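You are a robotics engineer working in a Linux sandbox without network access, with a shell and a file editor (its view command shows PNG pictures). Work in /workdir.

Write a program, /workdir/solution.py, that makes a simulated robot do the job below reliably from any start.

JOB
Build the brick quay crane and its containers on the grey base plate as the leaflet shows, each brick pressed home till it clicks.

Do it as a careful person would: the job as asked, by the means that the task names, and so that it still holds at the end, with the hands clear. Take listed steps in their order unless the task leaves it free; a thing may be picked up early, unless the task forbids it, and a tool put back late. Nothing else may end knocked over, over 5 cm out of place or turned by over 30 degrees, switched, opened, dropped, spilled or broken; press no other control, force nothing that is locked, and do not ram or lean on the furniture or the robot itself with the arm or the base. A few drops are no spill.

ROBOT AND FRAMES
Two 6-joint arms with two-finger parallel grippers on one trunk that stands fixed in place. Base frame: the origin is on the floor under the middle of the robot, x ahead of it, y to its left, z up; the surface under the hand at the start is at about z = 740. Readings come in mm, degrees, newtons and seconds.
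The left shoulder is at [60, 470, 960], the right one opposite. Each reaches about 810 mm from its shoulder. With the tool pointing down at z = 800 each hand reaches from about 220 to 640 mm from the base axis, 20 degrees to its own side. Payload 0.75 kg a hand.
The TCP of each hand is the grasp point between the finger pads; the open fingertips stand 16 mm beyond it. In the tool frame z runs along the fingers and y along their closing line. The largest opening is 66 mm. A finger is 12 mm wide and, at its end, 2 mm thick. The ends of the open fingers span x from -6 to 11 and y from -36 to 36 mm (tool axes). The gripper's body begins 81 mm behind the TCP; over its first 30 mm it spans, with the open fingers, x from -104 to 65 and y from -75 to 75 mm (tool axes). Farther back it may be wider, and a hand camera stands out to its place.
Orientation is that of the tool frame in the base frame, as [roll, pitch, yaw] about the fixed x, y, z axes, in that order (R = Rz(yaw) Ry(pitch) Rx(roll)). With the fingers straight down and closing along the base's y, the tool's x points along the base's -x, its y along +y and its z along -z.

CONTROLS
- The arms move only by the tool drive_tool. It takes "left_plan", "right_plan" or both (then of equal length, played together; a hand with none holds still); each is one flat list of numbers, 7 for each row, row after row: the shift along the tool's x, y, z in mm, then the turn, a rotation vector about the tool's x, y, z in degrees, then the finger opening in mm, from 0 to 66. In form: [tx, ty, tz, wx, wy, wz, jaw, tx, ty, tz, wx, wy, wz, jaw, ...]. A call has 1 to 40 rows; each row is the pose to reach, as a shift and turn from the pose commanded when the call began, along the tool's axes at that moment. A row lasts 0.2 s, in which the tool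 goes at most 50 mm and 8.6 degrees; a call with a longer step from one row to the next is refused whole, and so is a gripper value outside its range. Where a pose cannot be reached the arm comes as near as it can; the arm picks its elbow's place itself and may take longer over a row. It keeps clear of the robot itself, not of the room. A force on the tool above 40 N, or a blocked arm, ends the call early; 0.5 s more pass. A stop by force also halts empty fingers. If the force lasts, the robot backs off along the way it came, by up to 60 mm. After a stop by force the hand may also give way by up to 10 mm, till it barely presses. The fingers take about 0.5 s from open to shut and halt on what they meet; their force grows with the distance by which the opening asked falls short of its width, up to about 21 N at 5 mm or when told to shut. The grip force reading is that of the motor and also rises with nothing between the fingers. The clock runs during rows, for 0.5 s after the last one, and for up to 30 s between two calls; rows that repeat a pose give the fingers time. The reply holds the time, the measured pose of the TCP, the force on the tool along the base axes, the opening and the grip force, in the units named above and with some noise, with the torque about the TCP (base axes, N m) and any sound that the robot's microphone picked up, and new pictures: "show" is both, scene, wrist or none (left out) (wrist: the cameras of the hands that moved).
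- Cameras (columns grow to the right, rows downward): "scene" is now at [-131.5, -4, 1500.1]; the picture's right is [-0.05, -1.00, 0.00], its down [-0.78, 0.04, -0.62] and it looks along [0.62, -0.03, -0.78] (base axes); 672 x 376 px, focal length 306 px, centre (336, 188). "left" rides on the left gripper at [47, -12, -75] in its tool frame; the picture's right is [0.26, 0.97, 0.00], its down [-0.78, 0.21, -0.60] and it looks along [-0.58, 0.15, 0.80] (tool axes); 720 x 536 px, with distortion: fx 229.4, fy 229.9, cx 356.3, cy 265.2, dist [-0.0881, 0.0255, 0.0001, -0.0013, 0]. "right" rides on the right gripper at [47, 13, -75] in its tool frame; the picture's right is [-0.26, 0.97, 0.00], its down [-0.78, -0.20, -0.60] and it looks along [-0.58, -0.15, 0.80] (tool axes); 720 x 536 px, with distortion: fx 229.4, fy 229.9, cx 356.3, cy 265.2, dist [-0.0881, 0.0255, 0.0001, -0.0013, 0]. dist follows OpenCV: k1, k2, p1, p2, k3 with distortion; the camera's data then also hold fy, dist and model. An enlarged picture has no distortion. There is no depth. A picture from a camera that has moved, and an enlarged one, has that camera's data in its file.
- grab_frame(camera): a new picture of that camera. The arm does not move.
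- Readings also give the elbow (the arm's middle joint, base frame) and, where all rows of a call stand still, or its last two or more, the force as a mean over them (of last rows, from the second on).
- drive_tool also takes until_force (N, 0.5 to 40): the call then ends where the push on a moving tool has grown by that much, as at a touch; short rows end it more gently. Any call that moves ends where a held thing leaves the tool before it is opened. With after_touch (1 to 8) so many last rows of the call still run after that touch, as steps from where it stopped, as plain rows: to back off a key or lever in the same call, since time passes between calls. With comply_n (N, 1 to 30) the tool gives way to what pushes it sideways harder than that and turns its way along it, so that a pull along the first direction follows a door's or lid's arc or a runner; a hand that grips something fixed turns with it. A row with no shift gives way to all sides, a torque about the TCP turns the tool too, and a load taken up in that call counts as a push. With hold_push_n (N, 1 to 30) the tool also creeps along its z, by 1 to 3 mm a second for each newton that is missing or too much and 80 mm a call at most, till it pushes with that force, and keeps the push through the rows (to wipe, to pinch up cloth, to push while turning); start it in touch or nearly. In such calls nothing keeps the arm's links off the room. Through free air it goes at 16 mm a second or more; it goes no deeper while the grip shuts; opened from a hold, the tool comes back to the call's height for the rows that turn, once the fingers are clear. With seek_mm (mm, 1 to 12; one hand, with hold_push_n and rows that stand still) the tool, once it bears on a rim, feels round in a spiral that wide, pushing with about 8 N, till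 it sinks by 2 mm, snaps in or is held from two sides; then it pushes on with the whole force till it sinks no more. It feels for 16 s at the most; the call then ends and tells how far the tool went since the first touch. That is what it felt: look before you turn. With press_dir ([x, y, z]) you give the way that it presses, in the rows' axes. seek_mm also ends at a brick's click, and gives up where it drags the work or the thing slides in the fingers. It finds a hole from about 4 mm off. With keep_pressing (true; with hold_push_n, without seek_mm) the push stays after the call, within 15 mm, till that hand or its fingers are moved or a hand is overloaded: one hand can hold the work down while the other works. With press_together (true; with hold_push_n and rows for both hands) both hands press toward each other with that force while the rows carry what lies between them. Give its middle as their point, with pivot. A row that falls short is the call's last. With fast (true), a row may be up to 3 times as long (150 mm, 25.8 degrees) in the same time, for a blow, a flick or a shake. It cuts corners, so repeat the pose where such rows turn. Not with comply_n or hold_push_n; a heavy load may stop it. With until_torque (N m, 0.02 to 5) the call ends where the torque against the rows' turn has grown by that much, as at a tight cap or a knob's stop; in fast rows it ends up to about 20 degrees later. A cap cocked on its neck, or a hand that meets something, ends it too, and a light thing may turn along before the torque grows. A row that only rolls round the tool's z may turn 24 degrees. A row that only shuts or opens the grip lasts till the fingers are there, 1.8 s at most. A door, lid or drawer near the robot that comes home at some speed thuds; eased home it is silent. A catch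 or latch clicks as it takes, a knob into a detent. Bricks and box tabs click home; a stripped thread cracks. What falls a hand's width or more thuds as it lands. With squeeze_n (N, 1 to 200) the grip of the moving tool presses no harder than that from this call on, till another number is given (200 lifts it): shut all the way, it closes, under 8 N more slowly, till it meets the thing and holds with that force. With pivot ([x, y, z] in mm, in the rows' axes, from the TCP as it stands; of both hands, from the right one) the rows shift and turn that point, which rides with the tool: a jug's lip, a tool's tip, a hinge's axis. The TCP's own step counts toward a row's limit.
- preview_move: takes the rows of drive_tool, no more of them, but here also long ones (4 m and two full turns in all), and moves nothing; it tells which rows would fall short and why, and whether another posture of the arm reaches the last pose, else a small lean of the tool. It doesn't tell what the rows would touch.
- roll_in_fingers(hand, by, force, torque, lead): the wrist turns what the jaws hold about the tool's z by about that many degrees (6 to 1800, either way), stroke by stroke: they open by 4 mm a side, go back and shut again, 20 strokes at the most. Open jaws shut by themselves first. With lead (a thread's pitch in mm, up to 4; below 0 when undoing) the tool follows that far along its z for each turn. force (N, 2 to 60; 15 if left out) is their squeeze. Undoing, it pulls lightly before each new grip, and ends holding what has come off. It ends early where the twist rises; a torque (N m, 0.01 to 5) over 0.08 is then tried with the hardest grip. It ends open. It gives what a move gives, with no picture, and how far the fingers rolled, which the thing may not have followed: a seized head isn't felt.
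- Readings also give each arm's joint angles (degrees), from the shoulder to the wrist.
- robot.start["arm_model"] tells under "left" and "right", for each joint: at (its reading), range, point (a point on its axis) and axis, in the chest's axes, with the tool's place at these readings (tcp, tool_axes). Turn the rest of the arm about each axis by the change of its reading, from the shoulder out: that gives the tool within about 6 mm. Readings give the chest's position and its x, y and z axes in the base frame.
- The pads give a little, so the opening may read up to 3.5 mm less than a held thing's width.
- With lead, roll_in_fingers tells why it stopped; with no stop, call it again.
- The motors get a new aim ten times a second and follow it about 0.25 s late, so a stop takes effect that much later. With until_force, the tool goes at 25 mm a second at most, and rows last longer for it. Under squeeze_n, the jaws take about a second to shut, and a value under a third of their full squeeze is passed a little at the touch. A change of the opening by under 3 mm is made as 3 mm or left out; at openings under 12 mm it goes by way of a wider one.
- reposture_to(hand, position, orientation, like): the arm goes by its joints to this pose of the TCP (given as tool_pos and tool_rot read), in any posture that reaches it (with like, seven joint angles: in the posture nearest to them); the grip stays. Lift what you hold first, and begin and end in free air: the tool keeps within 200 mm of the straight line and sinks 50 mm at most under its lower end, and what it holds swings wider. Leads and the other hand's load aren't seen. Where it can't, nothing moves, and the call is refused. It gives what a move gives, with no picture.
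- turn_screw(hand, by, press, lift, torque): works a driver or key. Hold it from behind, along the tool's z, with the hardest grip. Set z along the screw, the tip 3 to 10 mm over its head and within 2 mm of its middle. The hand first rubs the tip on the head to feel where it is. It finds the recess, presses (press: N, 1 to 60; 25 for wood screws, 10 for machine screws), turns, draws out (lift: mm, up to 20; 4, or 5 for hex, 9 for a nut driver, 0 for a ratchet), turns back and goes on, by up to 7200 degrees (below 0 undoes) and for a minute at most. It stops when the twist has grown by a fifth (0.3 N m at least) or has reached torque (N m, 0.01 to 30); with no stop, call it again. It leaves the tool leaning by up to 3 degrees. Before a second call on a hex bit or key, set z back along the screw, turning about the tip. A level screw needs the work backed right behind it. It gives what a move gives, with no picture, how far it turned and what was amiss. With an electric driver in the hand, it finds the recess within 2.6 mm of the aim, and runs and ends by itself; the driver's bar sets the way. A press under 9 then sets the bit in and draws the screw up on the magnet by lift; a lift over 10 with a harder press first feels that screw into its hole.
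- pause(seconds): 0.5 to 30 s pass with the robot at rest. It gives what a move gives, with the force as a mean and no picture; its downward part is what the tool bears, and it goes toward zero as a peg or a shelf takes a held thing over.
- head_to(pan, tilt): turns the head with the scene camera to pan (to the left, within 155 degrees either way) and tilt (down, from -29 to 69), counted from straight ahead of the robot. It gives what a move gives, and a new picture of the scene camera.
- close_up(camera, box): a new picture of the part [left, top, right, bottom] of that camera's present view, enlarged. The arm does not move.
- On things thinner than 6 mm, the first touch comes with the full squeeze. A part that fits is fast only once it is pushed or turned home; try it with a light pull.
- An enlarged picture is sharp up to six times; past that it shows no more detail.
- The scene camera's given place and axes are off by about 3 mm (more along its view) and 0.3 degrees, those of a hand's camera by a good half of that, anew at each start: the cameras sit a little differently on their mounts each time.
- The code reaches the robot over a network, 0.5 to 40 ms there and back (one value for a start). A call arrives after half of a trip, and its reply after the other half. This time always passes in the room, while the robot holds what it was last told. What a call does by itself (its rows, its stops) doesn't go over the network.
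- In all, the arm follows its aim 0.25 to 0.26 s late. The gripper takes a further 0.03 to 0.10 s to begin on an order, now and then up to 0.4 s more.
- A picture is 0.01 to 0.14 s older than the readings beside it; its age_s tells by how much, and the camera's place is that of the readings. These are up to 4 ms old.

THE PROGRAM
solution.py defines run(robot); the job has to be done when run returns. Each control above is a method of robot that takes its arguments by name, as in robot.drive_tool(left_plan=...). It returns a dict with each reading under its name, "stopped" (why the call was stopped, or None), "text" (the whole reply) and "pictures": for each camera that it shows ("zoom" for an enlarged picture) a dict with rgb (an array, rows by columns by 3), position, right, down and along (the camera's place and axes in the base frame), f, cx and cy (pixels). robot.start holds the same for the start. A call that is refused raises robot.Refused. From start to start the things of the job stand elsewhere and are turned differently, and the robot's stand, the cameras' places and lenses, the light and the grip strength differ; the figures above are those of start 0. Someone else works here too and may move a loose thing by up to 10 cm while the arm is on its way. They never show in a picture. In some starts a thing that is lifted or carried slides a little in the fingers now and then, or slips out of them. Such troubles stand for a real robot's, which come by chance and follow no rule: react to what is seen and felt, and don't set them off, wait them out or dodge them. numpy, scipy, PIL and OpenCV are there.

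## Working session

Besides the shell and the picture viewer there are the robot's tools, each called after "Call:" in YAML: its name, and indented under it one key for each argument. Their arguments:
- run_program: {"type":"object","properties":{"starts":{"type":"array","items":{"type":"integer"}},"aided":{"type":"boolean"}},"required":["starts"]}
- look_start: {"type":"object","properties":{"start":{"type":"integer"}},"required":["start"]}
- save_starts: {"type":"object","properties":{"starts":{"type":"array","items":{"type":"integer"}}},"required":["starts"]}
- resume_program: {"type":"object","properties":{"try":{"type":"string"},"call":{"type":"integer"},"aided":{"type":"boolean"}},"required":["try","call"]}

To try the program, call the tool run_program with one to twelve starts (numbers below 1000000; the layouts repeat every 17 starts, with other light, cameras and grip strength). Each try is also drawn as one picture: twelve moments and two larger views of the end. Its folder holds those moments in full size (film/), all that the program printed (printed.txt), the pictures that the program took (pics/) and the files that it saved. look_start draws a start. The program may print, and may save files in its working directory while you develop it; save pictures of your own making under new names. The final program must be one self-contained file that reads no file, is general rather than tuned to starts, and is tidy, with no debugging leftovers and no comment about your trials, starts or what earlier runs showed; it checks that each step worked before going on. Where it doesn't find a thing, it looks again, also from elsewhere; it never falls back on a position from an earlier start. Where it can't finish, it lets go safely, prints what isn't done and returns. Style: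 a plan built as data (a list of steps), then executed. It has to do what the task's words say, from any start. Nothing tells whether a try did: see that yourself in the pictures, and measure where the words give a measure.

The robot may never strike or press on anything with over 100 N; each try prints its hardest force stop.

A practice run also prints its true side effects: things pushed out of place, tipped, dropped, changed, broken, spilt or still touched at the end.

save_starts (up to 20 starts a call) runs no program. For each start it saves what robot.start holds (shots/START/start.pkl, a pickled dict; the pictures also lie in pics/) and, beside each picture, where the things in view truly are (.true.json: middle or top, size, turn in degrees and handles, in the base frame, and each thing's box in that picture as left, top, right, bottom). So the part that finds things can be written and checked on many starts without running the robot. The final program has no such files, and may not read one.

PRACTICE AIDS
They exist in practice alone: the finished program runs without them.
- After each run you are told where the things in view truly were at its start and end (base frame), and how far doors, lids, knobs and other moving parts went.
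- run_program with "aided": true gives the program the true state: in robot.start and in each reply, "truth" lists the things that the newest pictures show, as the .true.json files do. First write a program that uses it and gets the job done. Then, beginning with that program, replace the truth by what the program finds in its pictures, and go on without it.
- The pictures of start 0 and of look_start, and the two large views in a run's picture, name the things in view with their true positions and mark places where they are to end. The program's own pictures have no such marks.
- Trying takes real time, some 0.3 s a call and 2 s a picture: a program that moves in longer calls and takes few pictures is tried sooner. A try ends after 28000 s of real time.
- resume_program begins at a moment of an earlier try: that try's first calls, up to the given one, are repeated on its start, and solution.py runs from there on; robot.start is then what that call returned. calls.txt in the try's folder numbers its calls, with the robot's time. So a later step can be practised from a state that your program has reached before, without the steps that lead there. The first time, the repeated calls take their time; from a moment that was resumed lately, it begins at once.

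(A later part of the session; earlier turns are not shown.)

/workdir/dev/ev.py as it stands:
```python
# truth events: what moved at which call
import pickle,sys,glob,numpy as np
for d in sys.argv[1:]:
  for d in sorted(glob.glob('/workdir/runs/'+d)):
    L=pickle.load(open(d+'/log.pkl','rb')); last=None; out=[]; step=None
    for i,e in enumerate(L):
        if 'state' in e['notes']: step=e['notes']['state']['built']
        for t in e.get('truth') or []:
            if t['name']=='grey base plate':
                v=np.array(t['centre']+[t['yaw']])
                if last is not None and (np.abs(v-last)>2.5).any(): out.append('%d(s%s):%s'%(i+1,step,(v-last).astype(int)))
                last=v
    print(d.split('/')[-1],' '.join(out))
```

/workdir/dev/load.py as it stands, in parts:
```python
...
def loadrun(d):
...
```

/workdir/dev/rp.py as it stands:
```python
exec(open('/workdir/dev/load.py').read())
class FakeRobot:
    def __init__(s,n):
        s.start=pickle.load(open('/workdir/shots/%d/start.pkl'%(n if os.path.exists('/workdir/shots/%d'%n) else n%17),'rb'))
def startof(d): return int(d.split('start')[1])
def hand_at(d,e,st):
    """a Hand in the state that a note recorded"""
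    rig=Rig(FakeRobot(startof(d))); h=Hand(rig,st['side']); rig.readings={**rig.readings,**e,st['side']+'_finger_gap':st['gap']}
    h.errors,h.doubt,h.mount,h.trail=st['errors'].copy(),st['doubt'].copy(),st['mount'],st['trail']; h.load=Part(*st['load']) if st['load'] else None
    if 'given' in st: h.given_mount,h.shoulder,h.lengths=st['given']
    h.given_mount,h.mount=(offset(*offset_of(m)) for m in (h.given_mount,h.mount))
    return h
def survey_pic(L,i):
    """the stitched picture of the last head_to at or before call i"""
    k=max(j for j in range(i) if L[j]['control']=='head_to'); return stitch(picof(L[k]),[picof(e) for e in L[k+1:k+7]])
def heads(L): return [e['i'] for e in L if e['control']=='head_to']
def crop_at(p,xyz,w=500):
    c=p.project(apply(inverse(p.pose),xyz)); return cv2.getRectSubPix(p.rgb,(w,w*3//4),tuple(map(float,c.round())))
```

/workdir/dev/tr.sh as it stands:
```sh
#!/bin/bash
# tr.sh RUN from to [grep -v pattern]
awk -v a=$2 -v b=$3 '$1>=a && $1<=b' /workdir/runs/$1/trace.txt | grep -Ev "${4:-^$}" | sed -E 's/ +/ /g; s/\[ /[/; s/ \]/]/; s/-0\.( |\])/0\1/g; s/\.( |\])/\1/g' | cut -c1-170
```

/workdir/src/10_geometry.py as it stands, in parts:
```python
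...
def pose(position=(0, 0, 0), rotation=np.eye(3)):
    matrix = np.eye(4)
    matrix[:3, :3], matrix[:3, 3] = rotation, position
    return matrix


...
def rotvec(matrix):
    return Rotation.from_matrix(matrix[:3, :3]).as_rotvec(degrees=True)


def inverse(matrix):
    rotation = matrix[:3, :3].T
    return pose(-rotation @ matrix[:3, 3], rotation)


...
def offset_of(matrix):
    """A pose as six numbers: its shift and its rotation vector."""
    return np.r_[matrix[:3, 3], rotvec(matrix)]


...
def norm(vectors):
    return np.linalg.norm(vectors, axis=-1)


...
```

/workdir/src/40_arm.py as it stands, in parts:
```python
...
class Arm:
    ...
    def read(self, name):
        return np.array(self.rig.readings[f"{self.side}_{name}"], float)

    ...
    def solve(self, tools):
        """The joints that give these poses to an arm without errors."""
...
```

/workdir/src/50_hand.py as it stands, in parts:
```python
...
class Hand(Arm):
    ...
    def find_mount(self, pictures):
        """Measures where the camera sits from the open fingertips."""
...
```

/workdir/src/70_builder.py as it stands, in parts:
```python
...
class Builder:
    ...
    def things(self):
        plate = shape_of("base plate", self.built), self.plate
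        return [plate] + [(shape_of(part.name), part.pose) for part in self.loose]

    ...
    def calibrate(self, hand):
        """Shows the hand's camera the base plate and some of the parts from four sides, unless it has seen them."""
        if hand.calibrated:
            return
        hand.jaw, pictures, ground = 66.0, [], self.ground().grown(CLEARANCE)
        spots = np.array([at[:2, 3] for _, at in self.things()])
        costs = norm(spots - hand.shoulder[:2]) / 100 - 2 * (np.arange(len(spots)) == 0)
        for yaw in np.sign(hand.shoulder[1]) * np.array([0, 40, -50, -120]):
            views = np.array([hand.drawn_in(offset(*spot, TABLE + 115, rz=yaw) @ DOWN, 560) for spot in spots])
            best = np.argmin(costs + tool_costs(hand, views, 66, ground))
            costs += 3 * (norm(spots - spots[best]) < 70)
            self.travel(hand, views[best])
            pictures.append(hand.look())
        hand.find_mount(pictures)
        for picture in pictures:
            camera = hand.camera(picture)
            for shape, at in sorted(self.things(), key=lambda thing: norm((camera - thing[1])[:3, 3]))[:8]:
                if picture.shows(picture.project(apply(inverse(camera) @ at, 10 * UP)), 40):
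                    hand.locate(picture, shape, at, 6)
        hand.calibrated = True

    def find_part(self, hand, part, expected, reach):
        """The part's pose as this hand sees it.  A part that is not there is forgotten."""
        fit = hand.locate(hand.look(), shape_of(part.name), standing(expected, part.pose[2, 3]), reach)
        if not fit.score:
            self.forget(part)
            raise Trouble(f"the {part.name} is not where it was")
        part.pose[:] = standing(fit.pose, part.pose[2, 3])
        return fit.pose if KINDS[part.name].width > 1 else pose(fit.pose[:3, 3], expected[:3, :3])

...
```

```bash
cd /workdir && python3 - <<'E'
s=open('src/70_builder.py').read()
old=s[s.index("        hand.find_mount(pictures)"):s.index("    def find_part(")]
s=s.replace(old,"        hand.calibrate(pictures, self.things())\n\n")
open('src/70_builder.py','w').write(s)
E
python3 dev/ev.py '021*'; python3 dev/pr.py '021*'; for r in 18 21 22 24 26 27 28; do echo "-- $r"; grep -E '!!!!|stopped|thud' runs/021_start$r/trace.txt | cut -c1-200 | head -20; done
```

```text
021_start18 117(s1):[3 3 0 0] 124(s1):[2 3 0 0] 133(s1):[2 4 0 1] 228(s2):[3 2 0 1] 231(s2):[2 3 0 1] 232(s2):[3 3 0 1] 295(s4):[-5 -1  0  0]
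021_start21 355(s11):[3 2 0 2] 356(s11):[-22 -14   0   4]
021_start22 61(s1):[2 3 0 0] 71(s1):[2 3 0 1] 72(s1):[2 3 0 0] 397(s11):[0 0 6 0] 400(s11):[-2  0 -5  0]
021_start24 352(s10):[3 3 0 1] 362(s10):[2 3 0 0] 743(s18):[ 1 -5  0  2]
021_start26 82(s1):[3 1 0 1] 83(s1):[3 2 0 0] 167(s2):[3 1 0 1] 171(s2):[5 1 0 1] 172(s2):[3 1 0 0] 173(s2):[4 1 0 1] 176(s2):[3 1 0 1] 213(s2):[3 1 0 1] 216(s2):[4 0 0 1] 217(s2):[4 1 0 1] 218(s2):[4 1 0 1] 221(s2):[5 0 0 1] 224(s2):[4 1 0 1] 227(s2):[4 1 0 1] 230(s2):[3 1 0 0] 231(s2):[5 1 0 1] 232(s2):[3 0 0 1] 234(s2):[-1 -2 19  0] 235(s2):[-48 -74 -19  -1] 285(s2):[3 0 0 1] 286(s2):[4 0 0 0] 325(s2):[3 0 0 1] 359(s2):[ 3 -1  0  1] 360(s2):[5 0 0 1]
021_start27 308(s8):[-5  1  0 -2] 383(s10):[2 0 4 0] 384(s10):[ 0  0 -4  0] 553(s14):[0 0 3 0] 554(s14):[ 0 -1 -3  0]
021_start28 
021_start31 
red 2x4       taps 3.7 max 7 click at {20: 3, 26: 4} fail [] push []
blue 2x4      taps 1.6 max 4 click at {20: 2, 26: 5} fail [] push []
black bollard taps 1.7 max 4 click at {11: 7} fail [] push []
black 2x2     taps 2.1 max 7 click at {12: 12, 20: 1} fail ['0.26'] push [(14.0, True)]
green 2x4     taps 1.9 max 3 click at {20: 5, 26: 2} fail [] push []
white 2x3     taps 1.1 max 2 click at {12: 1, 20: 6} fail [] push []
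yellow 2x2    taps 1.8 max 9 click at {12: 19, 20: 9} fail [] push []
yellow beam   taps 1.8 max 3 click at {} fail ['0.50', '0.21', '0.28', '0.28', '0.25', '0.14', '0.50', '0.18'] push [(22.0, False), (14.0, True), (28.0, False), (28.0, False), (22.0, True), (28.0, False), (22.0, True), (28.0, False), (28.0, True), (22.0, False), (22.0, False), (28.0, False), (28.0, False), (28.0, False), (28.0, False), (28.0, False), (28.0, False)]
blue 2x2      taps 1.3 max 2 click at {12: 5} fail ['0.16'] push [(14.0, True)]
red 2x2       taps 3.2 max 8 click at {12: 2, 20: 4} fail [] push []
clear 2x2     taps 2.2 max 6 click at {12: 3, 20: 3} fail [] push []
white roof    taps 2.3 max 5 click at {12: 3, 20: 3} fail [] push []
blue slope    taps 1.7 max 3 click at {12: 5, 20: 1} fail [] push []
black drum    taps 1.0 max 1 click at {12: 3, 20: 2} fail ['0.12'] push [(14.0, True)]
orange lamp   taps 10.4 max 38 click at {11: 4, 17: 1} fail ['0.45', '0.41', '0.52', '0.72', '0.31', '0.38'] push []
[(0, 47, 51), (0.2, 50, 57), (0.4, 18, 23), (0.6, 0, 1), (0.8, 0, 0), (1, 0, 0)]
-- 18
  25 !!!! pick the red 2x4 is not where it was
 135 !!!! fit_on the blue 2x4 does not come to rest over its studs
 234 !!!! fit_on the base plate is not where it was
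 549 !!!! looks_home the base plate is not where it was
 565       >> ['stopped in row 6 (left hand): the force on the tool passed its limit at 40 N (the readings are from after the stop); the commanded pose is now the measured one']
 565 !!!! press the left arm was stopped in row 6 (left hand): the force on the tool passed its limit at 40 N (the readings are from after the stop); the commanded pose is now the measured one
-- 21
 380 !!!! survey the base plate is not to be seen
 401 !!!! survey the base plate is not to be seen
 422 !!!! survey the base plate is not to be seen
 443 !!!! survey the base plate is not to be seen
 464 !!!! survey the base plate is not to be seen
 485 !!!! survey the base plate is not to be seen
 506 !!!! survey the base plate is not to be seen
 527 !!!! survey the base plate is not to be seen
 548 !!!! survey the base plate is not to be seen
 569 !!!! survey the base plate is not to be seen
-- 22
  73 !!!! fit_on the base plate is not where it was
-- 24
 302 !!!! pick the yellow 2x2 is not where it was
 388 !!!! fit_on the yellow 2x2 does not come to rest over its studs
-- 26
  84 !!!! fit_on the base plate is not where it was
 177 !!!! fit_on the base plate is not where it was
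 233 !!!! fit_on the base plate is not where it was
 250 !!!! put_down something lies where the black bollard was to be put down
 287 !!!! fit_on the base plate is not where it was
 326 !!!! fit_on the base plate is not where it was
 361 !!!! fit_on the base plate is not where it was
 791 !!!! pick the orange lamp is not where it was
 815 !!!! survey the base plate is not to be seen
 836 !!!! survey the base plate is not to be seen
 857 !!!! survey the base plate is not to be seen
 878 !!!! survey the base plate is not to be seen
 899 !!!! survey the base plate is not to be seen
 920 !!!! survey the base plate is not to be seen
 941 !!!! survey the base plate is not to be seen
 962 !!!! survey the base plate is not to be seen
 983 !!!! survey the base plate is not to be seen
-- 27
  34 !!!! put_down something lies where the red 2x4 was to be put down
 417       >> ['stopped in row 6 (left hand): the force on the tool passed its limit at 40 N (the readings are from after the stop); the commanded pose is now the measured one']
 417 !!!! press the left arm was stopped in row 6 (left hand): the force on the tool passed its limit at 40 N (the readings are from after the stop); the commanded pose is now the measured one
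 428       >> ['heard: click', 'stopped in row 3 (right hand): the force on the tool passed its limit at 40 N (the readings are from after the stop); the commanded pose is now the measured one']
 428 !!!! press the right arm was stopped in row 3 (right hand): the force on the tool passed its limit at 40 N (the readings are from after the stop); the commanded pose is now the measured one
-- 28
 167 !!!! pick the green 2x4 is not where it was
 347       >> ['stopped in row 6 (right hand): the force on the tool passed its limit at 44 N (the readings are from after the stop); the commanded pose is now the measured one']
 347 !!!! press the right arm was stopped in row 6 (right hand): the force on the tool passed its limit at 44 N (the readings are from after the stop); the commanded pose is now the measured one
 373       >> ['stopped in row 5 (right hand): the force on the tool passed its limit at 42 N (the readings are from after the stop); the commanded pose is now the measured one']
 373 !!!! press the right arm was stopped in row 5 (right hand): the force on the tool passed its limit at 42 N (the readings are from after the stop); the commanded pose is now the measured one
 664 !!!! survey the base plate is not to be seen
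 685 !!!! survey the base plate is not to be seen
 706 !!!! survey the base plate is not to be seen
```

```bash
cd /workdir && dev/tr.sh 021_start26 70 90; echo ...; dev/tr.sh 021_start26 160 177;  echo ...; dev/tr.sh 021_start26 226 252; cat > /tmp/q.py <<'E'
exec(open('/workdir/dev/rp.py').read())
L=loadrun('021_start26')
for i in list(range(72,86))+list(range(228,252)):
    e=L[i-1]; print(i,e['control'],[(t['name'][:12],t['centre'],t['yaw']) for t in e.get('truth') or [] if t['name'] in('grey base plate','blue two-by-four brick' if i<100 else 'black round brick')])
E
python3 /tmp/q.py
```

```text
 70 load 0.73 342 [0 0.1 0 0.1 0 0] gap 30.30 over -6.7
 71 descend miss [-0.2 -0.8 -0.2] Fz 9.00
 72 locate 0.65 820 [-0.4 1.3 -0.2 0 0.1 0.1]
 73 load 0.73 342 [0 0 0 0.1 -0.1 0] gap 30.30 over -6.7
 73 rel [0.9 -2.1 4.3 0.1 0.2 -0.7] miss 2.63
 74 descend miss [0 1.2 0.6] Fz 10.30
 74 rel [-1.2 0 4.5 0 0.3 -0.3] miss 1.27
 75 descend miss [1.2 -0.5 0.4] Fz 13.50
 75 rel [0.5 1.2 4.3 0.1 0.2 0.2] miss 1.36
 76 descend miss [0.1 0.3 0.7] Fz 14.00
 77 locate 0.63 800 [-2.4 4.2 0.1 0 0.1 0.4]
 78 load 0.73 342 [0 0 0 0.1 -0.1 0] gap 30.30 over -6.6
 78 rel [1.9 -4.8 4.2 0.3 0.1 -0.2] miss 5.28
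 79 descend miss [0.7 -0.2 0.2] Fz 15.60
 79 rel [0.2 0.7 4.1 0.1 0.2 -0.4] miss 0.89
 80 locate 0.66 817 [-1.4 2.2 -0.2 0 0.2 0.4]
 81 load 0.75 342 [0 0 0.1 0.1 -0.2 0] gap 30.30 over -6.5
 81 rel [1.2 -2.3 4.2 0.3 0.1 -0.9] miss 2.99
 82 descend miss [2 0.2 0.6] Fz 17.10
 82 rel [-0.1 2 4.5 0.4 0.2 0.3] miss 2.17
 83 descend miss [-0.4 0.5 0.6] Fz 15.40
 84 locate 0.00 0 [0 0 0 0 0 0]
 84 !!!! fit_on the base plate is not where it was
...
 160 load 0.63 53 [0 0 0 -0.1 -0.1 0] gap 14.40 over -4.6
 161 descend miss [1.3 0.1 1.1] Fz 9.60
 162 locate 0.73 950 [-0.1 1.4 0.4 0.1 0 0.4]
 163 load 0.57 53 [0 0 0 -0.1 0 0] gap 14.40 over -4.5
 163 rel [-0.2 -1.1 5.2 0.5 0.3 -0.7] miss 1.15
 164 descend miss [0.4 0.7 1.5] Fz 13.00
 164 rel [-0.5 0.7 5.4 0.1 0 0.1] miss 0.83
 165 locate 0.73 952 [0.2 1.6 0.2 0.1 0 0.5]
 166 load 0.53 53 [0 0 0 0 0 0] gap 14.40 over -4.5
 166 rel [-1.2 -1.5 5.3 0.1 0.1 -0.4] miss 1.95
 167 descend miss [1.4 0.1 1.4] Fz 16.90
 167 rel [0.4 1.3 5.3 0.1 0.1 -0.1] miss 1.42
 168 descend miss [1 0.1 1.3] Fz 20.60
 169 locate 0.72 969 [-0.8 5.2 0.1 0.1 0 1.4]
 170 load 0.52 53 [0 0 0 -0.3 0 0] gap 14.40 over -4.5
 170 rel [-0.7 -6.8 5.2 0 0.1 -1.3] miss 6.86
 171 descend miss [0.9 1.2 1.7] Fz 19.20
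 171 rel [-0.8 1.3 5.6 0.2 0 -0.1] miss 1.50
 172 descend miss [1.6 -0.1 1.3] Fz 19.40
 172 rel [0.7 1.5 5.2 0 0 -0.2] miss 1.65
 173 descend miss [0.5 0.3 1.1] Fz 18.90
 174 locate 0.43 951 [-1.1 -4 0.4 0 0.1 2.4]
 175 load 0.60 50 [0.1 0 0 -0.1 0.2 0] gap 14.40 over -4.4
 175 rel [1.9 0.2 4.8 -0.1 0.3 -2.2] miss 1.91
 176 descend miss [0.7 0 1.2] Fz 18.90
 176 rel [0.3 0.6 5.1 0.3 0 -0.1] miss 0.72
 177 locate 0.00 0 [0 0 0 0 0 0]
 177 !!!! fit_on the base plate is not where it was
...
 226 load 0.57 52 [0 0 0 0 -0.1 0] gap 14.40 over -3.5
 226 rel [-2.7 -3.7 5.6 0.3 -0.4 -0.8] miss 4.58
 227 descend miss [2 1.7 2] Fz 19.60
 228 locate 0.44 975 [1.1 4.2 0.3 -0.1 -0.1 1.1]
 229 load 0.63 52 [0 0 0 0 0 0] gap 14.40 over -3.5
 229 rel [-3.8 -1.3 5.6 0.2 -0.2 -1] miss 4.07
 230 descend miss [0.7 -1.7 1.8] Fz 21.50
 230 rel [1.4 -1.1 5.7 0.2 -0.4 0.2] miss 1.83
 231 descend miss [0.6 1.6 1.8] Fz 19.80
 231 rel [-0.1 1.7 5.7 0.2 -0.3 0.2] miss 1.70
 232 >> ['heard: click']
 232 descend miss [-1.1 -1.3 -2.1] Fz 15.30
 233 locate 0.00 0 [0 0 0 0 0 0]
 233 !!!! fit_on the base plate is not where it was
 234 >> ['heard: pop']
 242 survey plate [440.4 -321.6 -70.4] loose 16 built 2
 242 put_down right
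 245 load 0.65 67 [3.4 -0.2 -2.2 0.1 -15.1 0] gap 14.40 over -5.0
 246 >> ["right hand out of reach, approached as far as the arm can: row 8 (row 8: the arm would meet the robot's body; short by 4.0 mm and 1.0 degrees)"]
 246 descend miss [-2.2 -3.4 6.5] Fz 3.30
 248 >> ["right hand out of reach, approached as far as the arm can: row 8 (row 8: the arm would meet the robot's body; short by 4.0 mm and 1.0 degrees)"]
 248 descend miss [-3.1 -3.7 6.3] Fz 2.00
 250 >> ["right hand out of reach, approached as far as the arm can: row 8 (row 8: the arm would meet the robot's body; short by 4.0 mm and 1.0 degrees)"]
 250 descend miss [-3 -3.3 6.1] Fz 3.70
 250 !!!! put_down something lies where the black bollard was to be put down
72 close_up [('grey base pl', [405.0, -272.0, 745.0], 93.0), ('blue two-by-', [374.0, -322.0, 762.0], -87.0)]
73 close_up [('grey base pl', [405.0, -272.0, 745.0], 93.0), ('blue two-by-', [374.0, -322.0, 762.0], -87.0)]
74 drive_tool [('grey base pl', [406.0, -271.0, 745.0], 93.0), ('blue two-by-', [375.0, -320.0, 762.0], -87.0)]
75 drive_tool [('grey base pl', [407.0, -270.0, 745.0], 94.0), ('blue two-by-', [377.0, -321.0, 762.0], -87.0)]
76 drive_tool [('grey base pl', [409.0, -269.0, 745.0], 94.0), ('blue two-by-', [375.0, -321.0, 762.0], -87.0)]
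77 close_up [('grey base pl', [409.0, -269.0, 745.0], 94.0), ('blue two-by-', [375.0, -321.0, 762.0], -87.0)]
78 close_up [('grey base pl', [409.0, -269.0, 745.0], 94.0), ('blue two-by-', [375.0, -321.0, 762.0], -87.0)]
79 drive_tool [('grey base pl', [411.0, -267.0, 745.0], 94.0), ('blue two-by-', [381.0, -319.0, 762.0], -87.0)]
80 close_up [('grey base pl', [411.0, -267.0, 745.0], 94.0), ('blue two-by-', [381.0, -319.0, 762.0], -87.0)]
81 close_up [('grey base pl', [411.0, -267.0, 745.0], 94.0), ('blue two-by-', [381.0, -319.0, 762.0], -87.0)]
82 drive_tool [('grey base pl', [414.0, -266.0, 745.0], 95.0), ('blue two-by-', [384.0, -317.0, 762.0], -86.0)]
83 drive_tool [('grey base pl', [417.0, -264.0, 745.0], 95.0), ('blue two-by-', [382.0, -317.0, 762.0], -86.0)]
84 close_up [('grey base pl', [417.0, -264.0, 745.0], 95.0), ('blue two-by-', [382.0, -317.0, 762.0], -86.0)]
85 drive_tool [('grey base pl', [417.0, -264.0, 745.0], 95.0), ('blue two-by-', [381.0, -317.0, 801.0], -86.0)]
228 close_up [('grey base pl', [473.0, -252.0, 745.0], 109.0), ('black round ', [505.0, -333.0, 762.0], -17.0)]
229 close_up [('grey base pl', [473.0, -252.0, 745.0], 109.0), ('black round ', [505.0, -333.0, 762.0], -17.0)]
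230 drive_tool [('grey base pl', [476.0, -251.0, 745.0], 109.0), ('black round ', [510.0, -335.0, 762.0], -16.0)]
231 drive_tool [('grey base pl', [481.0, -250.0, 745.0], 110.0), ('black round ', [510.0, -332.0, 762.0], -16.0)]
232 drive_tool [('grey base pl', [484.0, -250.0, 745.0], 111.0), ('black round ', [508.0, -335.0, 758.0], -17.0)]
233 close_up [('grey base pl', [484.0, -250.0, 745.0], 111.0), ('black round ', [508.0, -335.0, 758.0], -17.0)]
234 drive_tool [('grey base pl', [483.0, -252.0, 764.0], 111.0), ('black round ', [506.0, -335.0, 796.0], -16.0)]
235 drive_tool [('grey base pl', [435.0, -326.0, 745.0], 110.0), ('black round ', [326.0, -470.0, 1073.0], 0.0)]
236 head_to [('grey base pl', [435.0, -326.0, 745.0], 110.0), ('black round ', [326.0, -470.0, 1073.0], 0.0)]
237 close_up [('grey base pl', [435.0, -326.0, 745.0], 110.0), ('black round ', [326.0, -470.0, 1073.0], 0.0)]
238 close_up [('grey base pl', [435.0, -326.0, 745.0], 110.0), ('black round ', [326.0, -470.0, 1073.0], 0.0)]
239 close_up [('grey base pl', [435.0, -326.0, 745.0], 110.0), ('black round ', [326.0, -470.0, 1073.0], 0.0)]
240 close_up [('grey base pl', [435.0, -326.0, 745.0], 110.0), ('black round ', [326.0, -470.0, 1073.0], 0.0)]
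241 close_up [('grey base pl', [435.0, -326.0, 745.0], 110.0), ('black round ', [326.0, -470.0, 1073.0], 0.0)]
242 close_up [('grey base pl', [435.0, -326.0, 745.0], 110.0), ('black round ', [326.0, -470.0, 1073.0], 0.0)]
243 drive_tool [('grey base pl', [435.0, -326.0, 745.0], 110.0), ('black round ', [296.0, -240.0, 926.0], 92.0)]
244 drive_tool [('grey base pl', [435.0, -326.0, 745.0], 110.0), ('black round ', [279.0, -44.0, 810.0], 165.0)]
245 close_up [('grey base pl', [435.0, -326.0, 745.0], 110.0), ('black round ', [279.0, -44.0, 810.0], 165.0)]
246 drive_tool [('grey base pl', [435.0, -326.0, 745.0], 110.0), ('black round ', [275.0, -47.0, 760.0], 164.0)]
247 reposture_to [('grey base pl', [435.0, -326.0, 745.0], 110.0), ('black round ', [276.0, -47.0, 760.0], 164.0)]
248 drive_tool [('grey base pl', [435.0, -326.0, 745.0], 110.0), ('black round ', [275.0, -47.0, 760.0], 164.0)]
249 reposture_to [('grey base pl', [435.0, -326.0, 745.0], 110.0), ('black round ', [275.0, -47.0, 760.0], 164.0)]
250 drive_tool [('grey base pl', [435.0, -326.0, 745.0], 110.0), ('black round ', [275.0, -47.0, 760.0], 164.0)]
251 reposture_to [('grey base pl', [435.0, -326.0, 745.0], 110.0), ('black round ', [275.0, -47.0, 760.0], 164.0)]
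```

```bash
cd /workdir && dev/tr.sh 021_start22 385 420 calibrate; echo ...; dev/tr.sh 021_start27 376 432 calibrate;  echo ...; dev/tr.sh 021_start27 548 558 calibrate
```

```text
 387 locate 0.76 879 [-0.5 -1.1 -0.3 0.2 -0.1 0.1]
 388 load 0.82 648 [0 0 0 0 -0.1 0] gap 30.80 over -0.4
 389 descend miss [-0.8 -1.1 0.3] Fz 1.90
 390 locate 0.77 1051 [-0.2 -0.2 -0.2 0.3 -0.1 0]
 391 load 0.82 648 [0 0 0 0 0 0] gap 30.80 over -0.4
 391 rel [1.3 -1 4 -0.1 0 -0.4] miss 1.85
 392 descend miss [0.4 0 -0.4] Fz 1.80
 392 rel [0 0.4 3.5 0 0.1 0] miss 0.39
 393 locate 0.76 1089 [0.3 0 0 0.2 -0.1 0]
 394 load 0.83 648 [0 0 0 0 0 0] gap 30.80 over -0.4
 394 rel [-0.2 0.1 3.3 0 0.1 0] miss 0.28
 395 press 12 moved [0.7 -0.1 -1] F [-9.5 10.3 14.6]
 396 press 20 moved [0 0.1 -0.3] F [-9.7 8.3 21.5]
 397 press 0 moved [0 -0.1 5.7] F [-17.7 18.7 -0.5]
 398 locate 0.26 1094 [-0.2 -1.3 0.5 0 0 0.8]
 399 load 0.84 648 [0 0 0.2 0.1 0.1 -0.1] gap 30.80 over -0.2
 399 rel [0.4 1.5 7.6 0.3 -0.1 -1] miss 2.72
 400 descend miss [0 0.1 -1.9] Fz 2.90
 401 locate 0.76 1122 [0.1 -0.4 0.2 0 -0.1 -0.1]
 402 load 0.84 644 [0 0 0.1 0 -0.3 0] gap 30.80 over -0.2
 402 rel [0 0.3 2.5 0 0 0] miss 0.28
 403 press 12 moved [0.4 -0.3 -0.7] F [ 9.7 -10.1 17.6]
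 404 press 20 moved [0 0.2 -0.1] F [-4.8 4.6 25]
 405 press 0 moved [-0.4 -0.2 0.2] F [4 -4.6 0]
 406 locate 0.77 1082 [0.4 0.3 -0.1 0.2 -0.1 0]
 407 load 0.84 643 [0 0 0.3 0.2 0 -0.2] gap 30.80 over 0.2
 407 rel [-0.2 0.1 2.4 -0.4 0.1 0] miss 0.24
 410 locate 0.55 3348 [0.4 -0.4 0.1 0 0 -0.1]
 410 home False 0.42 861 [-0.7 -0.2 0.1 0 0.1 0.1]
 410 fitted False
 410 push_home
 412 locate 0.52 2236 [0 0.6 0.1 0 -0.2 0.1]
 413 descend miss [-0.1 -0.7 1.9] Fz 3.60
 414 press 14 moved [0.7 0.1 -2.8] F [-1.2 0.5 17.5]
 415 press 22 moved [0.2 0 -0.1] F [ 5.7 -4.2 27.9]
 416 press 28 moved [0 0.1 0] F [-1.4 0.1 28.5]
 417 press 0 moved [-0.5 0.1 0.3] F [6.3 -5.9 0]
...
 377 locate 0.80 2044 [-0.3 0.6 0.2 0 0 -0.1]
 378 load 0.71 203 [0 0.1 0.1 0 -0.1 0.1] gap 30.40 over -5.0
 379 descend miss [1.6 0.2 0] Fz 4.70
 380 locate 0.78 1985 [0.1 1.7 0.1 0 0 0.1]
 381 load 0.69 203 [0 0 0 0 0 0] gap 30.40 over -5.1
 381 rel [0.1 0.3 3.8 0.5 0.1 0] miss 0.31
 382 >> ['heard: click']
 382 press 12 moved [-0.7 -0.1 -3] F [-2.2 -4.1 14.5]
 383 press 0 moved [1 0.6 4.1] F [-15.2 -12.4 0.5]
 386 locate 0.75 2855 [-0.3 0.5 0.1 -0.1 0 0.3]
 386 home True 0.88 210 [0.1 0 0 0 0 0]
 386 fitted True
 386 == STEP 11 yellow beam t=726
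 386 pick left yellow beam [489.1 225 -99.9] lean 18 roll 0 twist -0 open 48 cost 2.0
 389 locate 0.87 796 [-0.6 -0.4 -0.1 0 0.1 0.2]
 390 descend miss [0.4 0 0.3] Fz 6.40
 391 locate 0.81 689 [-0.3 0 0 0.1 0 0]
 392 grip 30.80
 394 load 0.85 650 [-0.1 0.1 0.1 0.2 0.2 0.2] gap 30.80 over -0.0
 394 fit_on left
 396 locate 0.82 817 [0.4 -0.4 -0.4 0 0 0.1]
 397 load 0.86 652 [0 0 0 -0.1 -0.1 0] gap 30.80 over -0.1
 398 descend miss [-0.3 -0.9 0.7] Fz 2.50
 399 locate 0.83 1028 [-0.2 -0.1 -0.1 0 0 0]
 400 load 0.85 651 [0 0 0 0 0.3 0] gap 30.80 over -0.1
 400 rel [1.1 -0.6 4.5 -0.1 -0.2 0.1] miss 1.32
 401 descend miss [0 0.8 0] Fz 2.10
 401 rel [-0.8 0.1 4 0.2 -0.2 0.1] miss 0.79
 402 locate 0.84 1065 [-0.3 0.2 -0.2 0 0 0]
 403 load 0.85 650 [0 0 0 0 0 0] gap 30.80 over -0.1
 403 rel [-0.4 -0.2 3.9 0.1 -0.2 0] miss 0.50
 404 press 12 moved [0 -0.1 -0.7] F [ 14 -12.4 16]
 405 press 20 moved [-0.2 0.3 -1.9] F [-3.6 2.9 21.1]
 406 press 0 moved [-0.6 0.2 0.3] F [3.7 -3.9 -1.3]
 407 locate 0.84 1076 [-0.8 -0.7 -0.2 0 0 0.1]
 408 load 0.85 654 [-0.1 0 -0.2 0 0.9 -0.1] gap 30.80 over 0.1
 408 rel [-0.3 -0.3 1.5 0.3 -0.2 0.1] miss 0.51
 411 locate 0.50 2902 [-0.4 -0.8 -0.1 -0.2 0 0]
 411 home False 0.60 796 [-0.6 -0.4 0.1 0 0.1 0]
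 411 fitted False
 411 push_home
 413 locate 0.56 2324 [0.1 0.6 -0.3 0 0 0]
 414 descend miss [-0.8 -0.5 0.7] Fz 3.50
 415 press 14 moved [0.8 -0.2 -1.3] F [ 12.1 -11 18.3]
 416 press 22 moved [0 0 0] F [-9.6 8.8 22.9]
 417 >> ['stopped in row 6 (left hand): the force on the tool passed its limit at 40 N (the readings are from after the stop); the commanded pose is now the measured one'
 417 !!!! press the left arm was stopped in row 6 (left hand): the force on the tool passed its limit at 40 N (the readings are from after the stop); the commanded pose i
 419 press 0 moved [-0.7 0.9 0.4] F [-4.7 4.5 -2.5]
 424 locate 0.59 2755 [-1 1 -0.3 0 -0.2 0]
 425 descend miss [-0.2 1.3 0.4] Fz 7.30
 426 press 14 moved [0.3 -0.5 -1.2] F [12 11.9 23.7]
 427 press 22 moved [0.2 -0.1 0] F [-16.2 -16.6 27.6]
 428 >> ['heard: click', 'stopped in row 3 (right hand): the force on the tool passed its limit at 40 N (the readings are from after the stop); the commanded pose is now 
 428 !!!! press the right arm was stopped in row 3 (right hand): the force on the tool passed its limit at 40 N (the readings are from after the stop); the commanded pose
 430 press 0 moved [-0.3 -0.1 -0.6] F [17.9 18.6 2.3]
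 431 pushed True
 431 == STEP 12 blue 2x2 t=808
 431 pick right blue 2x2 [616.1 -168.4 174] lean 18 roll 0 twist -0 open 48 cost 3.3
...
 548 load 0.68 202 [0 0 0.1 0 0 0] gap 30.40 over -6.4
 548 rel [0.7 1.2 4 -0.2 0 0] miss 1.38
 549 descend miss [0.1 0 -0.8] Fz 5.20
 549 rel [0 0.1 3.1 -0.1 0 0.1] miss 0.14
 550 locate 0.76 1442 [-0.3 0.3 -0.5 -0.1 0 -0.1]
 551 load 0.68 202 [0 0 0 0 0 0] gap 30.40 over -6.4
 551 rel [0 0.3 3.2 0 -0.2 0.2] miss 0.38
 552 >> ['heard: click']
 552 press 12 moved [-0.3 -0.4 -3] F [11.9 10.6 16.5]
 553 press 0 moved [0.2 0.5 2.9] F [-9.5 -8.5 -0.4]
 556 locate 0.75 2467 [0.2 0 -0.6 0.1 0.1 0.2]
 556 home True 0.59 210 [0.1 0.2 0 0 0 0]
 556 fitted True
 556 == STEP 15 white roof t=1035
 556 pick left white roof [372.7 183.6 24.3] lean 0 roll 0 twist -0 open 48 cost 3.4
```

```bash
cd /workdir && cat > /tmp/q.py <<'E'
exec(open('/workdir/dev/rp.py').read())
np.set_printoptions(precision=1)
for d,side,rng in (('021_start22','left',range(394,406)),('021_start27','right',range(381,385)),('021_start27','right',range(551,555))):
    L=loadrun(d)
    for i in rng:
        e=L[i-1]
        if e['control']=='drive_tool': print(i,e[side+'_joint angles'],e[side+'_tool_pos'],np.array(list(e['args'].values())[0][-7:]))
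        elif side+'_joint angles' in e: print(i,e[side+'_joint angles'],e[side+'_tool_pos'])
E
python3 /tmp/q.py; grep -h "press 0" runs/021*/trace.txt | sed 's/[][]/ /g' | awk '{z=$7; b=(z<-0.5?"<-.5":z<0.5?"<.5":z<1?"<1":z<2?"<2":">2"); c[b]++} END{for(k in c) print k,c[k]}';  grep -H "press 0" runs/021*/trace.txt | sed 's/[][]/ /g; s/:/ /' | awk '$8>1'
```

```text
395 [47.2, 59.8, 0.0, 39.0, 16.5, 67.8, 135.2] [452.3, -30.0, 826.6] [-16.1   6.2  21.2  -1.6  -2.7  -0.2   0. ]
396 [47.2, 59.6, 0.0, 39.4, 16.5, 67.4, 135.2] [452.3, -29.9, 826.3] [-9.7  1.7 13.7 -1.1 -1.5 -0.4  0. ]
397 [47.2, 59.3, 0.0, 39.0, 16.4, 68.1, 135.3] [452.2, -30.0, 832.0] [ 28.6  -5.9 -44.5   3.2   4.8   1.2   0. ]
400 [47.4, 59.3, 0.0, 40.0, 16.2, 67.3, 136.3] [450.2, -29.7, 826.4] [-5.2  1.5  7.2 -0.5 -0.6 -1.5  0. ]
403 [47.3, 59.4, 0.0, 39.8, 16.3, 67.3, 136.3] [450.5, -30.1, 826.0] [-16.7   6.   22.4  -1.6  -2.9  -0.2   0. ]
404 [47.3, 59.8, 0.0, 39.2, 16.4, 67.8, 136.4] [450.5, -30.0, 826.0] [-9.5  1.9 13.4 -1.  -1.4 -0.4  0. ]
405 [47.3, 59.9, 0.0, 38.8, 16.4, 68.2, 136.5] [450.1, -30.2, 826.2] [ 28.7  -5.5 -44.7   2.8   4.7   1.    0. ]
382 [39.7, 54.1, 0.0, 53.8, 14.3, 63.7, 118.2] [489.2, -56.5, 802.9] [-13.6  -7.3  18.3   1.9  -1.7   0.7   0. ]
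383 [39.7, 54.2, 0.0, 52.8, 14.1, 64.7, 118.3] [490.2, -55.9, 807.0] [ 14.3   9.  -25.5  -2.4   2.   -0.5   0. ]
384 [39.7, 54.2, 0.0, 52.8, 14.1, 64.6, 118.4] [490.2, -56.0, 807.0] [-0. -0. -0.  0.  0. -0. 44.]
552 [43.2, 64.8, 0.0, 26.1, 3.5, 86.6, 125.1] [493.0, -46.6, 830.2] [-6.4 -3.9 16.6  1.8 -1.3  0.5  0. ]
553 [43.2, 65.3, 0.0, 24.5, 3.5, 87.8, 125.1] [493.2, -46.1, 833.1] [  6.8   6.4 -28.4  -2.7   2.1  -0.1   0. ]
554 [43.2, 65.3, 0.0, 24.4, 3.5, 87.9, 125.1] [493.3, -46.4, 833.7] [-0. -0. -0.  0. -0.  0. 44.]
<-.5 1
<1 3
<2 7
>2 5
<.5 136
runs/021_start18/trace.txt  567   press 0 moved  -0.2  0.4  1.5  F  -11.7  12.7  -1.7 
runs/021_start22/trace.txt   38   press 0 moved  0.3 0.  1.1  F   0.  -0.4 -0.9 
runs/021_start22/trace.txt  178   press 0 moved  0.1 0.1 1.4  F   2.8 -3.4  0.2 
runs/021_start22/trace.txt  233   press 0 moved  -1.1  1.1  1.5  F   0.4 -1.7 -2.1 
runs/021_start22/trace.txt  294   press 0 moved  -0.4  0.2  2.2  F  -15.5  16.1  -0.6 
runs/021_start22/trace.txt  334   press 0 moved   0.7 -0.1  2.6  F   2.8  3.5 -0.9 
runs/021_start22/trace.txt  397   press 0 moved  -0.  -0.1  5.7  F  -17.7  18.7  -0.5 
runs/021_start22/trace.txt  457   press 0 moved  0.3 0.9 1.4  F  0.4 0.1 0.4 
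runs/021_start22/trace.txt  564   press 0 moved  0.3 0.8 1.2  F  -14.8  15.7  -4.2 
runs/021_start27/trace.txt  383   press 0 moved  1.  0.6 4.1  F  -15.2 -12.4   0.5 
runs/021_start27/trace.txt  553   press 0 moved  0.2 0.5 2.9  F  -9.5 -8.5 -0.4 
```

```bash
cd /workdir && cat > /tmp/q.py <<'E'
exec(open('/workdir/dev/rp.py').read())
for d in ('021_start22','021_start27'):
    L=loadrun(d); hs=[e['notes']['state']['hands'] for e in L if 'state' in e['notes']][0]
    for st in hs:
        h=hand_at(d,{},st); D=[]; E=[]
        for e in L:
            if e['control']=='close_up' and e['args']['camera']==h.side:
                c=e['cam']; T=pose(c['position'],Rotation.from_matrix(np.transpose([c['right'],c['down'],c['along']])).as_matrix())@inverse(h.given_mount)
                D.append(h.solve(T)-np.delete(last[h.side+'_joint angles'],2)); E.append(np.r_[T[:3,3]-last[h.side+'_tool_pos'],rotvec(T[:3,:3].T@Rotation.from_euler('xyz',last[h.side+'_tool_rot'],degrees=True).as_matrix())])
            if 'right_tool_pos' in e: last=e
        print(d,h.side,np.median(D,0),np.std(D,0),'|',np.median(E,0),np.std(E,0), offset_of(h.given_mount))
E
python3 /tmp/q.py
```

```text
021_start22 left [ -94.46   11.17  -11.14  -15.93   -0.07 -270.49] [ 20.86   0.08   0.16  16.71   0.09 172.69] | [-0.06 -0.03 -0.03 -0.01 -0.06  0.03] [0.2  0.16 0.16 0.04 0.04 0.03] [ 47.09 -13.1  -75.07 -31.19 -24.06  72.48]
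021_start22 right [  0.01  11.21 -11.19  -0.04  -0.07   0.03] [0.03 0.05 0.08 0.06 0.07 0.04] | [ 0.08  0.   -0.06  0.05 -0.01  0.05] [0.15 0.16 0.15 0.05 0.04 0.04] [ 46.73  11.71 -76.26 -25.66 -33.45 100.83]
021_start27 left [ -86.     11.32  -11.38  -10.17    0.12 -271.54] [ 22.18   0.07   0.13  24.2    0.13 173.62] | [-0.05 -0.09 -0.11  0.04  0.01  0.05] [0.15 0.17 0.17 0.05 0.04 0.03] [ 46.93 -12.86 -75.26 -31.09 -24.    72.59]
021_start27 right [ -0.01  11.29 -11.28  -0.11   0.     0.04] [0.03 0.07 0.12 0.1  0.1  0.06] | [ 0.28  0.05 -0.19  0.09  0.01  0.02] [0.35 0.32 0.19 0.05 0.06 0.03] [ 46.74  11.38 -76.38 -25.59 -33.5  100.88]
```

```bash
cd /workdir && cat > /tmp/q.py <<'E'
exec(open('/workdir/dev/rp.py').read())
np.set_printoptions(precision=2)
for d,side in (('021_start27','right'),('021_start22','left')):
    L=loadrun(d); print(d)
    for e in L:
        n=e['notes'].get('descend')
        if e['control']=='reposture_to' and e['args']['hand']==side: print('anchor',e['i'])
        if n and n['side']==side and e['i']%2: print(e['i'],'el %3.0f'%n['got'][2],n['got']-n['cmd'],'F',np.round(e[side+'_wrist_force']),'T',e[side+'_wrist_torque'])
E
python3 /tmp/q.py
```

```text
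021_start27
anchor 3
107 el  54 [-0.13  0.23  0.5  -0.06  0.04  0.37] F [-10. -12.   5.] T [0.26, -0.13, -0.04]
241 el  33 [-0.23  0.69  0.31  0.4   0.12  0.01] F [ -8. -16.   3.] T [0.14, 0.04, -0.06]
249 el  50 [-0.29  0.37  0.52  0.29 -0.05  0.01] F [-11. -13.   5.] T [0.2, -0.07, -0.05]
297 el  88 [-0.11  0.19  0.85  0.06 -0.26  0.02] F [-8. -9.  3.] T [0.25, -0.13, -0.09]
305 el  36 [-0.2   0.77 -0.27  0.35  0.64 -0.43] F [-4. -4.  5.] T [-0.07, 0.19, -0.02]
309 el  36 [-0.19  0.37  0.39  0.21  0.16 -0.22] F [-14. -14.   4.] T [0.25, -0.02, 0.04]
315 el  37 [-0.12  0.13  0.67  0.24 -0.02  0.14] F [-13. -15.   6.] T [-0.04, 0.18, -0.02]
335 el  56 [-0.22  0.33  0.83  0.42 -0.22 -0.12] F [ -9. -12.   4.] T [0.29, -0.1, -0.07]
369 el  35 [-0.18  0.45  0.62  0.41  0.18  0.16] F [-14. -14.   5.] T [0.06, 0.12, -0.08]
379 el  43 [-0.18  0.23  0.79  0.1  -0.33  0.06] F [-15. -12.   5.] T [0.21, -0.13, -0.09]
425 el  20 [-0.3   0.72 -0.12  0.66  0.18 -0.  ] F [-15. -16.   7.] T [0.16, -0.09, 0.01]
anchor 429
435 el  34 [-0.12  0.02  1.58  0.18 -0.52  0.19] F [-18. -13.   3.] T [0.24, -0.17, 0.02]
437 el  32 [-0.15  0.63  0.58  0.19 -0.01  0.09] F [-18. -14.   4.] T [0.26, -0.18, 0.02]
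523 el  89 [ 0.11  0.28  0.93  0.35 -0.43 -0.46] F [-6. -6.  6.] T [-0.07, -0.3, -0.1]
541 el  19 [-0.31 -0.17  1.21  0.2  -0.31  0.11] F [-14. -14.   5.] T [0.02, 0.17, -0.04]
543 el  18 [-0.16  0.14  0.11  0.18  0.24  0.43] F [-17. -16.   5.] T [0.21, -0.14, -0.05]
549 el  15 [-0.22  0.29 -0.17  0.2   0.34  0.19] F [-16. -14.   5.] T [0.27, -0.09, -0.04]
575 el  39 [-0.29 -0.22  0.97  0.22  0.15  0.66] F [-12. -21.  10.] T [0.21, -0.16, -0.1]
577 el  38 [-0.35 -0.13  0.69  0.15  0.36  0.56] F [ -7. -10.  11.] T [-0.15, 0.01, -0.14]
589 el  27 [-0.27 -0.13  0.5   0.3  -0.2  -0.06] F [-15. -15.   6.] T [0.24, 0.12, -0.03]
683 el  25 [-0.23  0.29  0.05  0.1   0.33  0.26] F [-13. -14.   4.] T [0.19, 0.02, 0.01]
687 el  25 [-0.11 -0.06  0.68  0.16 -0.28  0.06] F [-7. -8.  4.] T [-0.03, 0.2, -0.04]
021_start22
anchor 1
127 el  47 [-0.25  0.06  1.4   0.1  -0.62  0.12] F [-10.  16.   3.] T [-0.28, -0.16, -0.05]
163 el  48 [-0.28  0.39  0.91  0.32 -0.2  -0.11] F [-14.  11.   4.] T [-0.08, -0.14, -0.07]
171 el  41 [-0.2   0.36  0.47  0.37  0.06  0.09] F [-14.  14.   5.] T [-0.07, -0.14, -0.03]
185 el  42 [-0.22  0.67  0.37  0.85  0.26 -0.59] F [-17.   6.   4.] T [-0.11, -0.18, 0.11]
219 el  77 [-0.36  0.28  0.69  0.39 -0.05 -0.27] F [-7. 10.  2.] T [-0.2, -0.2, -0.06]
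239 el 125 [-0.08  0.13  0.53 -0.13  0.09  0.11] F [-6.  2.  2.] T [0.03, -0.05, -0.08]
287 el  32 [-0.21  0.24  0.72  0.02  0.09  0.26] F [-16.  18.   4.] T [-0.13, -0.34, 0.0]
389 el  28 [-0.24  0.61  0.05  0.14  0.39  0.12] F [-17.  18.   2.] T [-0.22, -0.35, 0.07]
413 el  32 [-0.26  0.29  0.5   0.19 -0.02  0.14] F [-12.  13.   4.] T [0.14, 0.05, -0.04]
441 el  30 [-0.06  0.53  0.87  0.17 -0.14  0.19] F [-9. 21.  3.] T [-0.29, -0.19, 0.0]
443 el  29 [-0.13  0.65  0.63  0.18 -0.3   0.01] F [-9. 23.  3.] T [-0.31, -0.16, -0.05]
453 el  29 [-0.08  0.57  0.45  0.11  0.03  0.16] F [-16.  17.   1.] T [-0.14, -0.31, 0.02]
463 el  39 [-0.24  0.66  0.4   0.28  0.02 -0.24] F [-19.   9.   4.] T [-0.16, -0.31, 0.13]
465 el  40 [-0.24  0.25  1.32  0.28 -0.49  0.26] F [-19.   8.   3.] T [0.06, -0.24, 0.05]
473 el  26 [-0.07  0.75  0.02  0.24  0.43 -0.04] F [-18.  19.   2.] T [-0.14, -0.31, 0.1]
479 el  25 [-0.06  0.48  0.51  0.17  0.23  0.16] F [-18.  18.   0.] T [-0.13, -0.21, 0.01]
521 el  72 [-0.28  0.45  0.58  0.35 -0.1   0.02] F [-6. 12.  3.] T [-0.26, -0.22, -0.03]
549 el  45 [-0.18  0.38  1.02  0.05 -0.36  0.17] F [-9. 16.  3.] T [-0.09, -0.14, -0.03]
551 el  45 [-0.24  0.06  1.3   0.32 -0.41  0.04] F [-8. 15.  3.] T [0.11, -0.05, -0.05]
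571 el 100 [-0.27  0.38  0.48  0.1   0.06  0.07] F [-4.  3.  3.] T [0.14, 0.11, -0.08]
```

```bash
cd /workdir && cat > /tmp/q.py <<'E'
exec(open('/workdir/dev/rp.py').read())
np.set_printoptions(precision=2)
R=[]
for d in sorted(glob.glob('runs/021*')):
    L=pickle.load(open(d+'/log.pkl','rb'))
    for i,e in enumerate(L):
        n=e['notes'].get('descend')
        if n and e['control']=='drive_tool':
            q=np.delete(e[n['side']+'_joint angles'],2)+[0,11.2,-11.2,0,0,0]
            lag=n['got']-n['cmd']; lq=q-n['cmd']; row=np.array(list(e['args'].values())[0]).reshape(-1,7)
            f=5.3*np.sin(np.radians(n['got'][2]/2))
            R.append([n['got'][2],(lag[2]-.7-lag[4]-.1)/1.55*f,(lq[2]-.7-lq[4]-.1)/1.55*f,norm(row[-1,:3]),len(row),lag[[1,2,4]].sum(),q[2]-n['got'][2]])
R=np.array(R)
for lo,hi in((0,25),(25,35),(35,50),(50,80),(80,140)):
    for a,b in((0,4),(4,15),(15,45),(45,200)):
        m=(R[:,0]>=lo)&(R[:,0]<hi)&(R[:,3]>=a)&(R[:,3]<b)
        if m.sum()>3: print(lo,hi,'shift',a,b,m.sum(),R[m][:,[1,2,5,6]].mean(0),R[m][:,[1,2,5,6]].std(0))
E
python3 /tmp/q.py
```

```text
0 25 shift 0 4 9 [-0.33 -0.26  0.65  0.08] [0.33 0.38 0.28 0.15]
0 25 shift 15 45 6 [-0.24 -0.12  0.86  0.12] [0.75 0.8  0.08 0.08]
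25 35 shift 0 4 42 [0.6  0.77 1.05 0.12] [1.18 1.15 0.43 0.1 ]
25 35 shift 15 45 25 [0.4  0.55 1.01 0.12] [1.   1.02 0.24 0.13]
25 35 shift 45 200 19 [0.07 0.24 1.11 0.11] [0.72 0.63 0.25 0.14]
35 50 shift 0 4 43 [0.46 0.49 0.92 0.03] [1.3  1.29 0.37 0.11]
35 50 shift 4 15 5 [-0.21 -0.19  1.08  0.02] [0.67 0.69 0.16 0.07]
35 50 shift 15 45 31 [0.65 0.64 0.87 0.01] [1.16 1.2  0.26 0.11]
35 50 shift 45 200 47 [0.64 0.71 1.01 0.05] [1.06 1.06 0.34 0.11]
50 80 shift 0 4 103 [-0.12 -0.04  0.32  0.05] [1.26 1.22 0.49 0.06]
50 80 shift 4 15 27 [0.4  0.61 0.53 0.07] [1.76 1.76 0.64 0.07]
50 80 shift 15 45 47 [0.26 0.38 0.7  0.05] [0.95 0.97 0.29 0.06]
50 80 shift 45 200 97 [0.34 0.48 0.86 0.06] [0.94 0.93 0.36 0.07]
80 140 shift 0 4 81 [-0.72 -0.54  0.2   0.07] [1.48 1.46 0.48 0.05]
80 140 shift 4 15 16 [-0.87 -0.67  0.08  0.06] [2.11 2.01 0.51 0.07]
80 140 shift 15 45 42 [0.76 0.89 0.4  0.05] [1.92 1.94 0.51 0.05]
80 140 shift 45 200 69 [0.45 0.54 0.6  0.04] [1.59 1.57 0.38 0.04]
```

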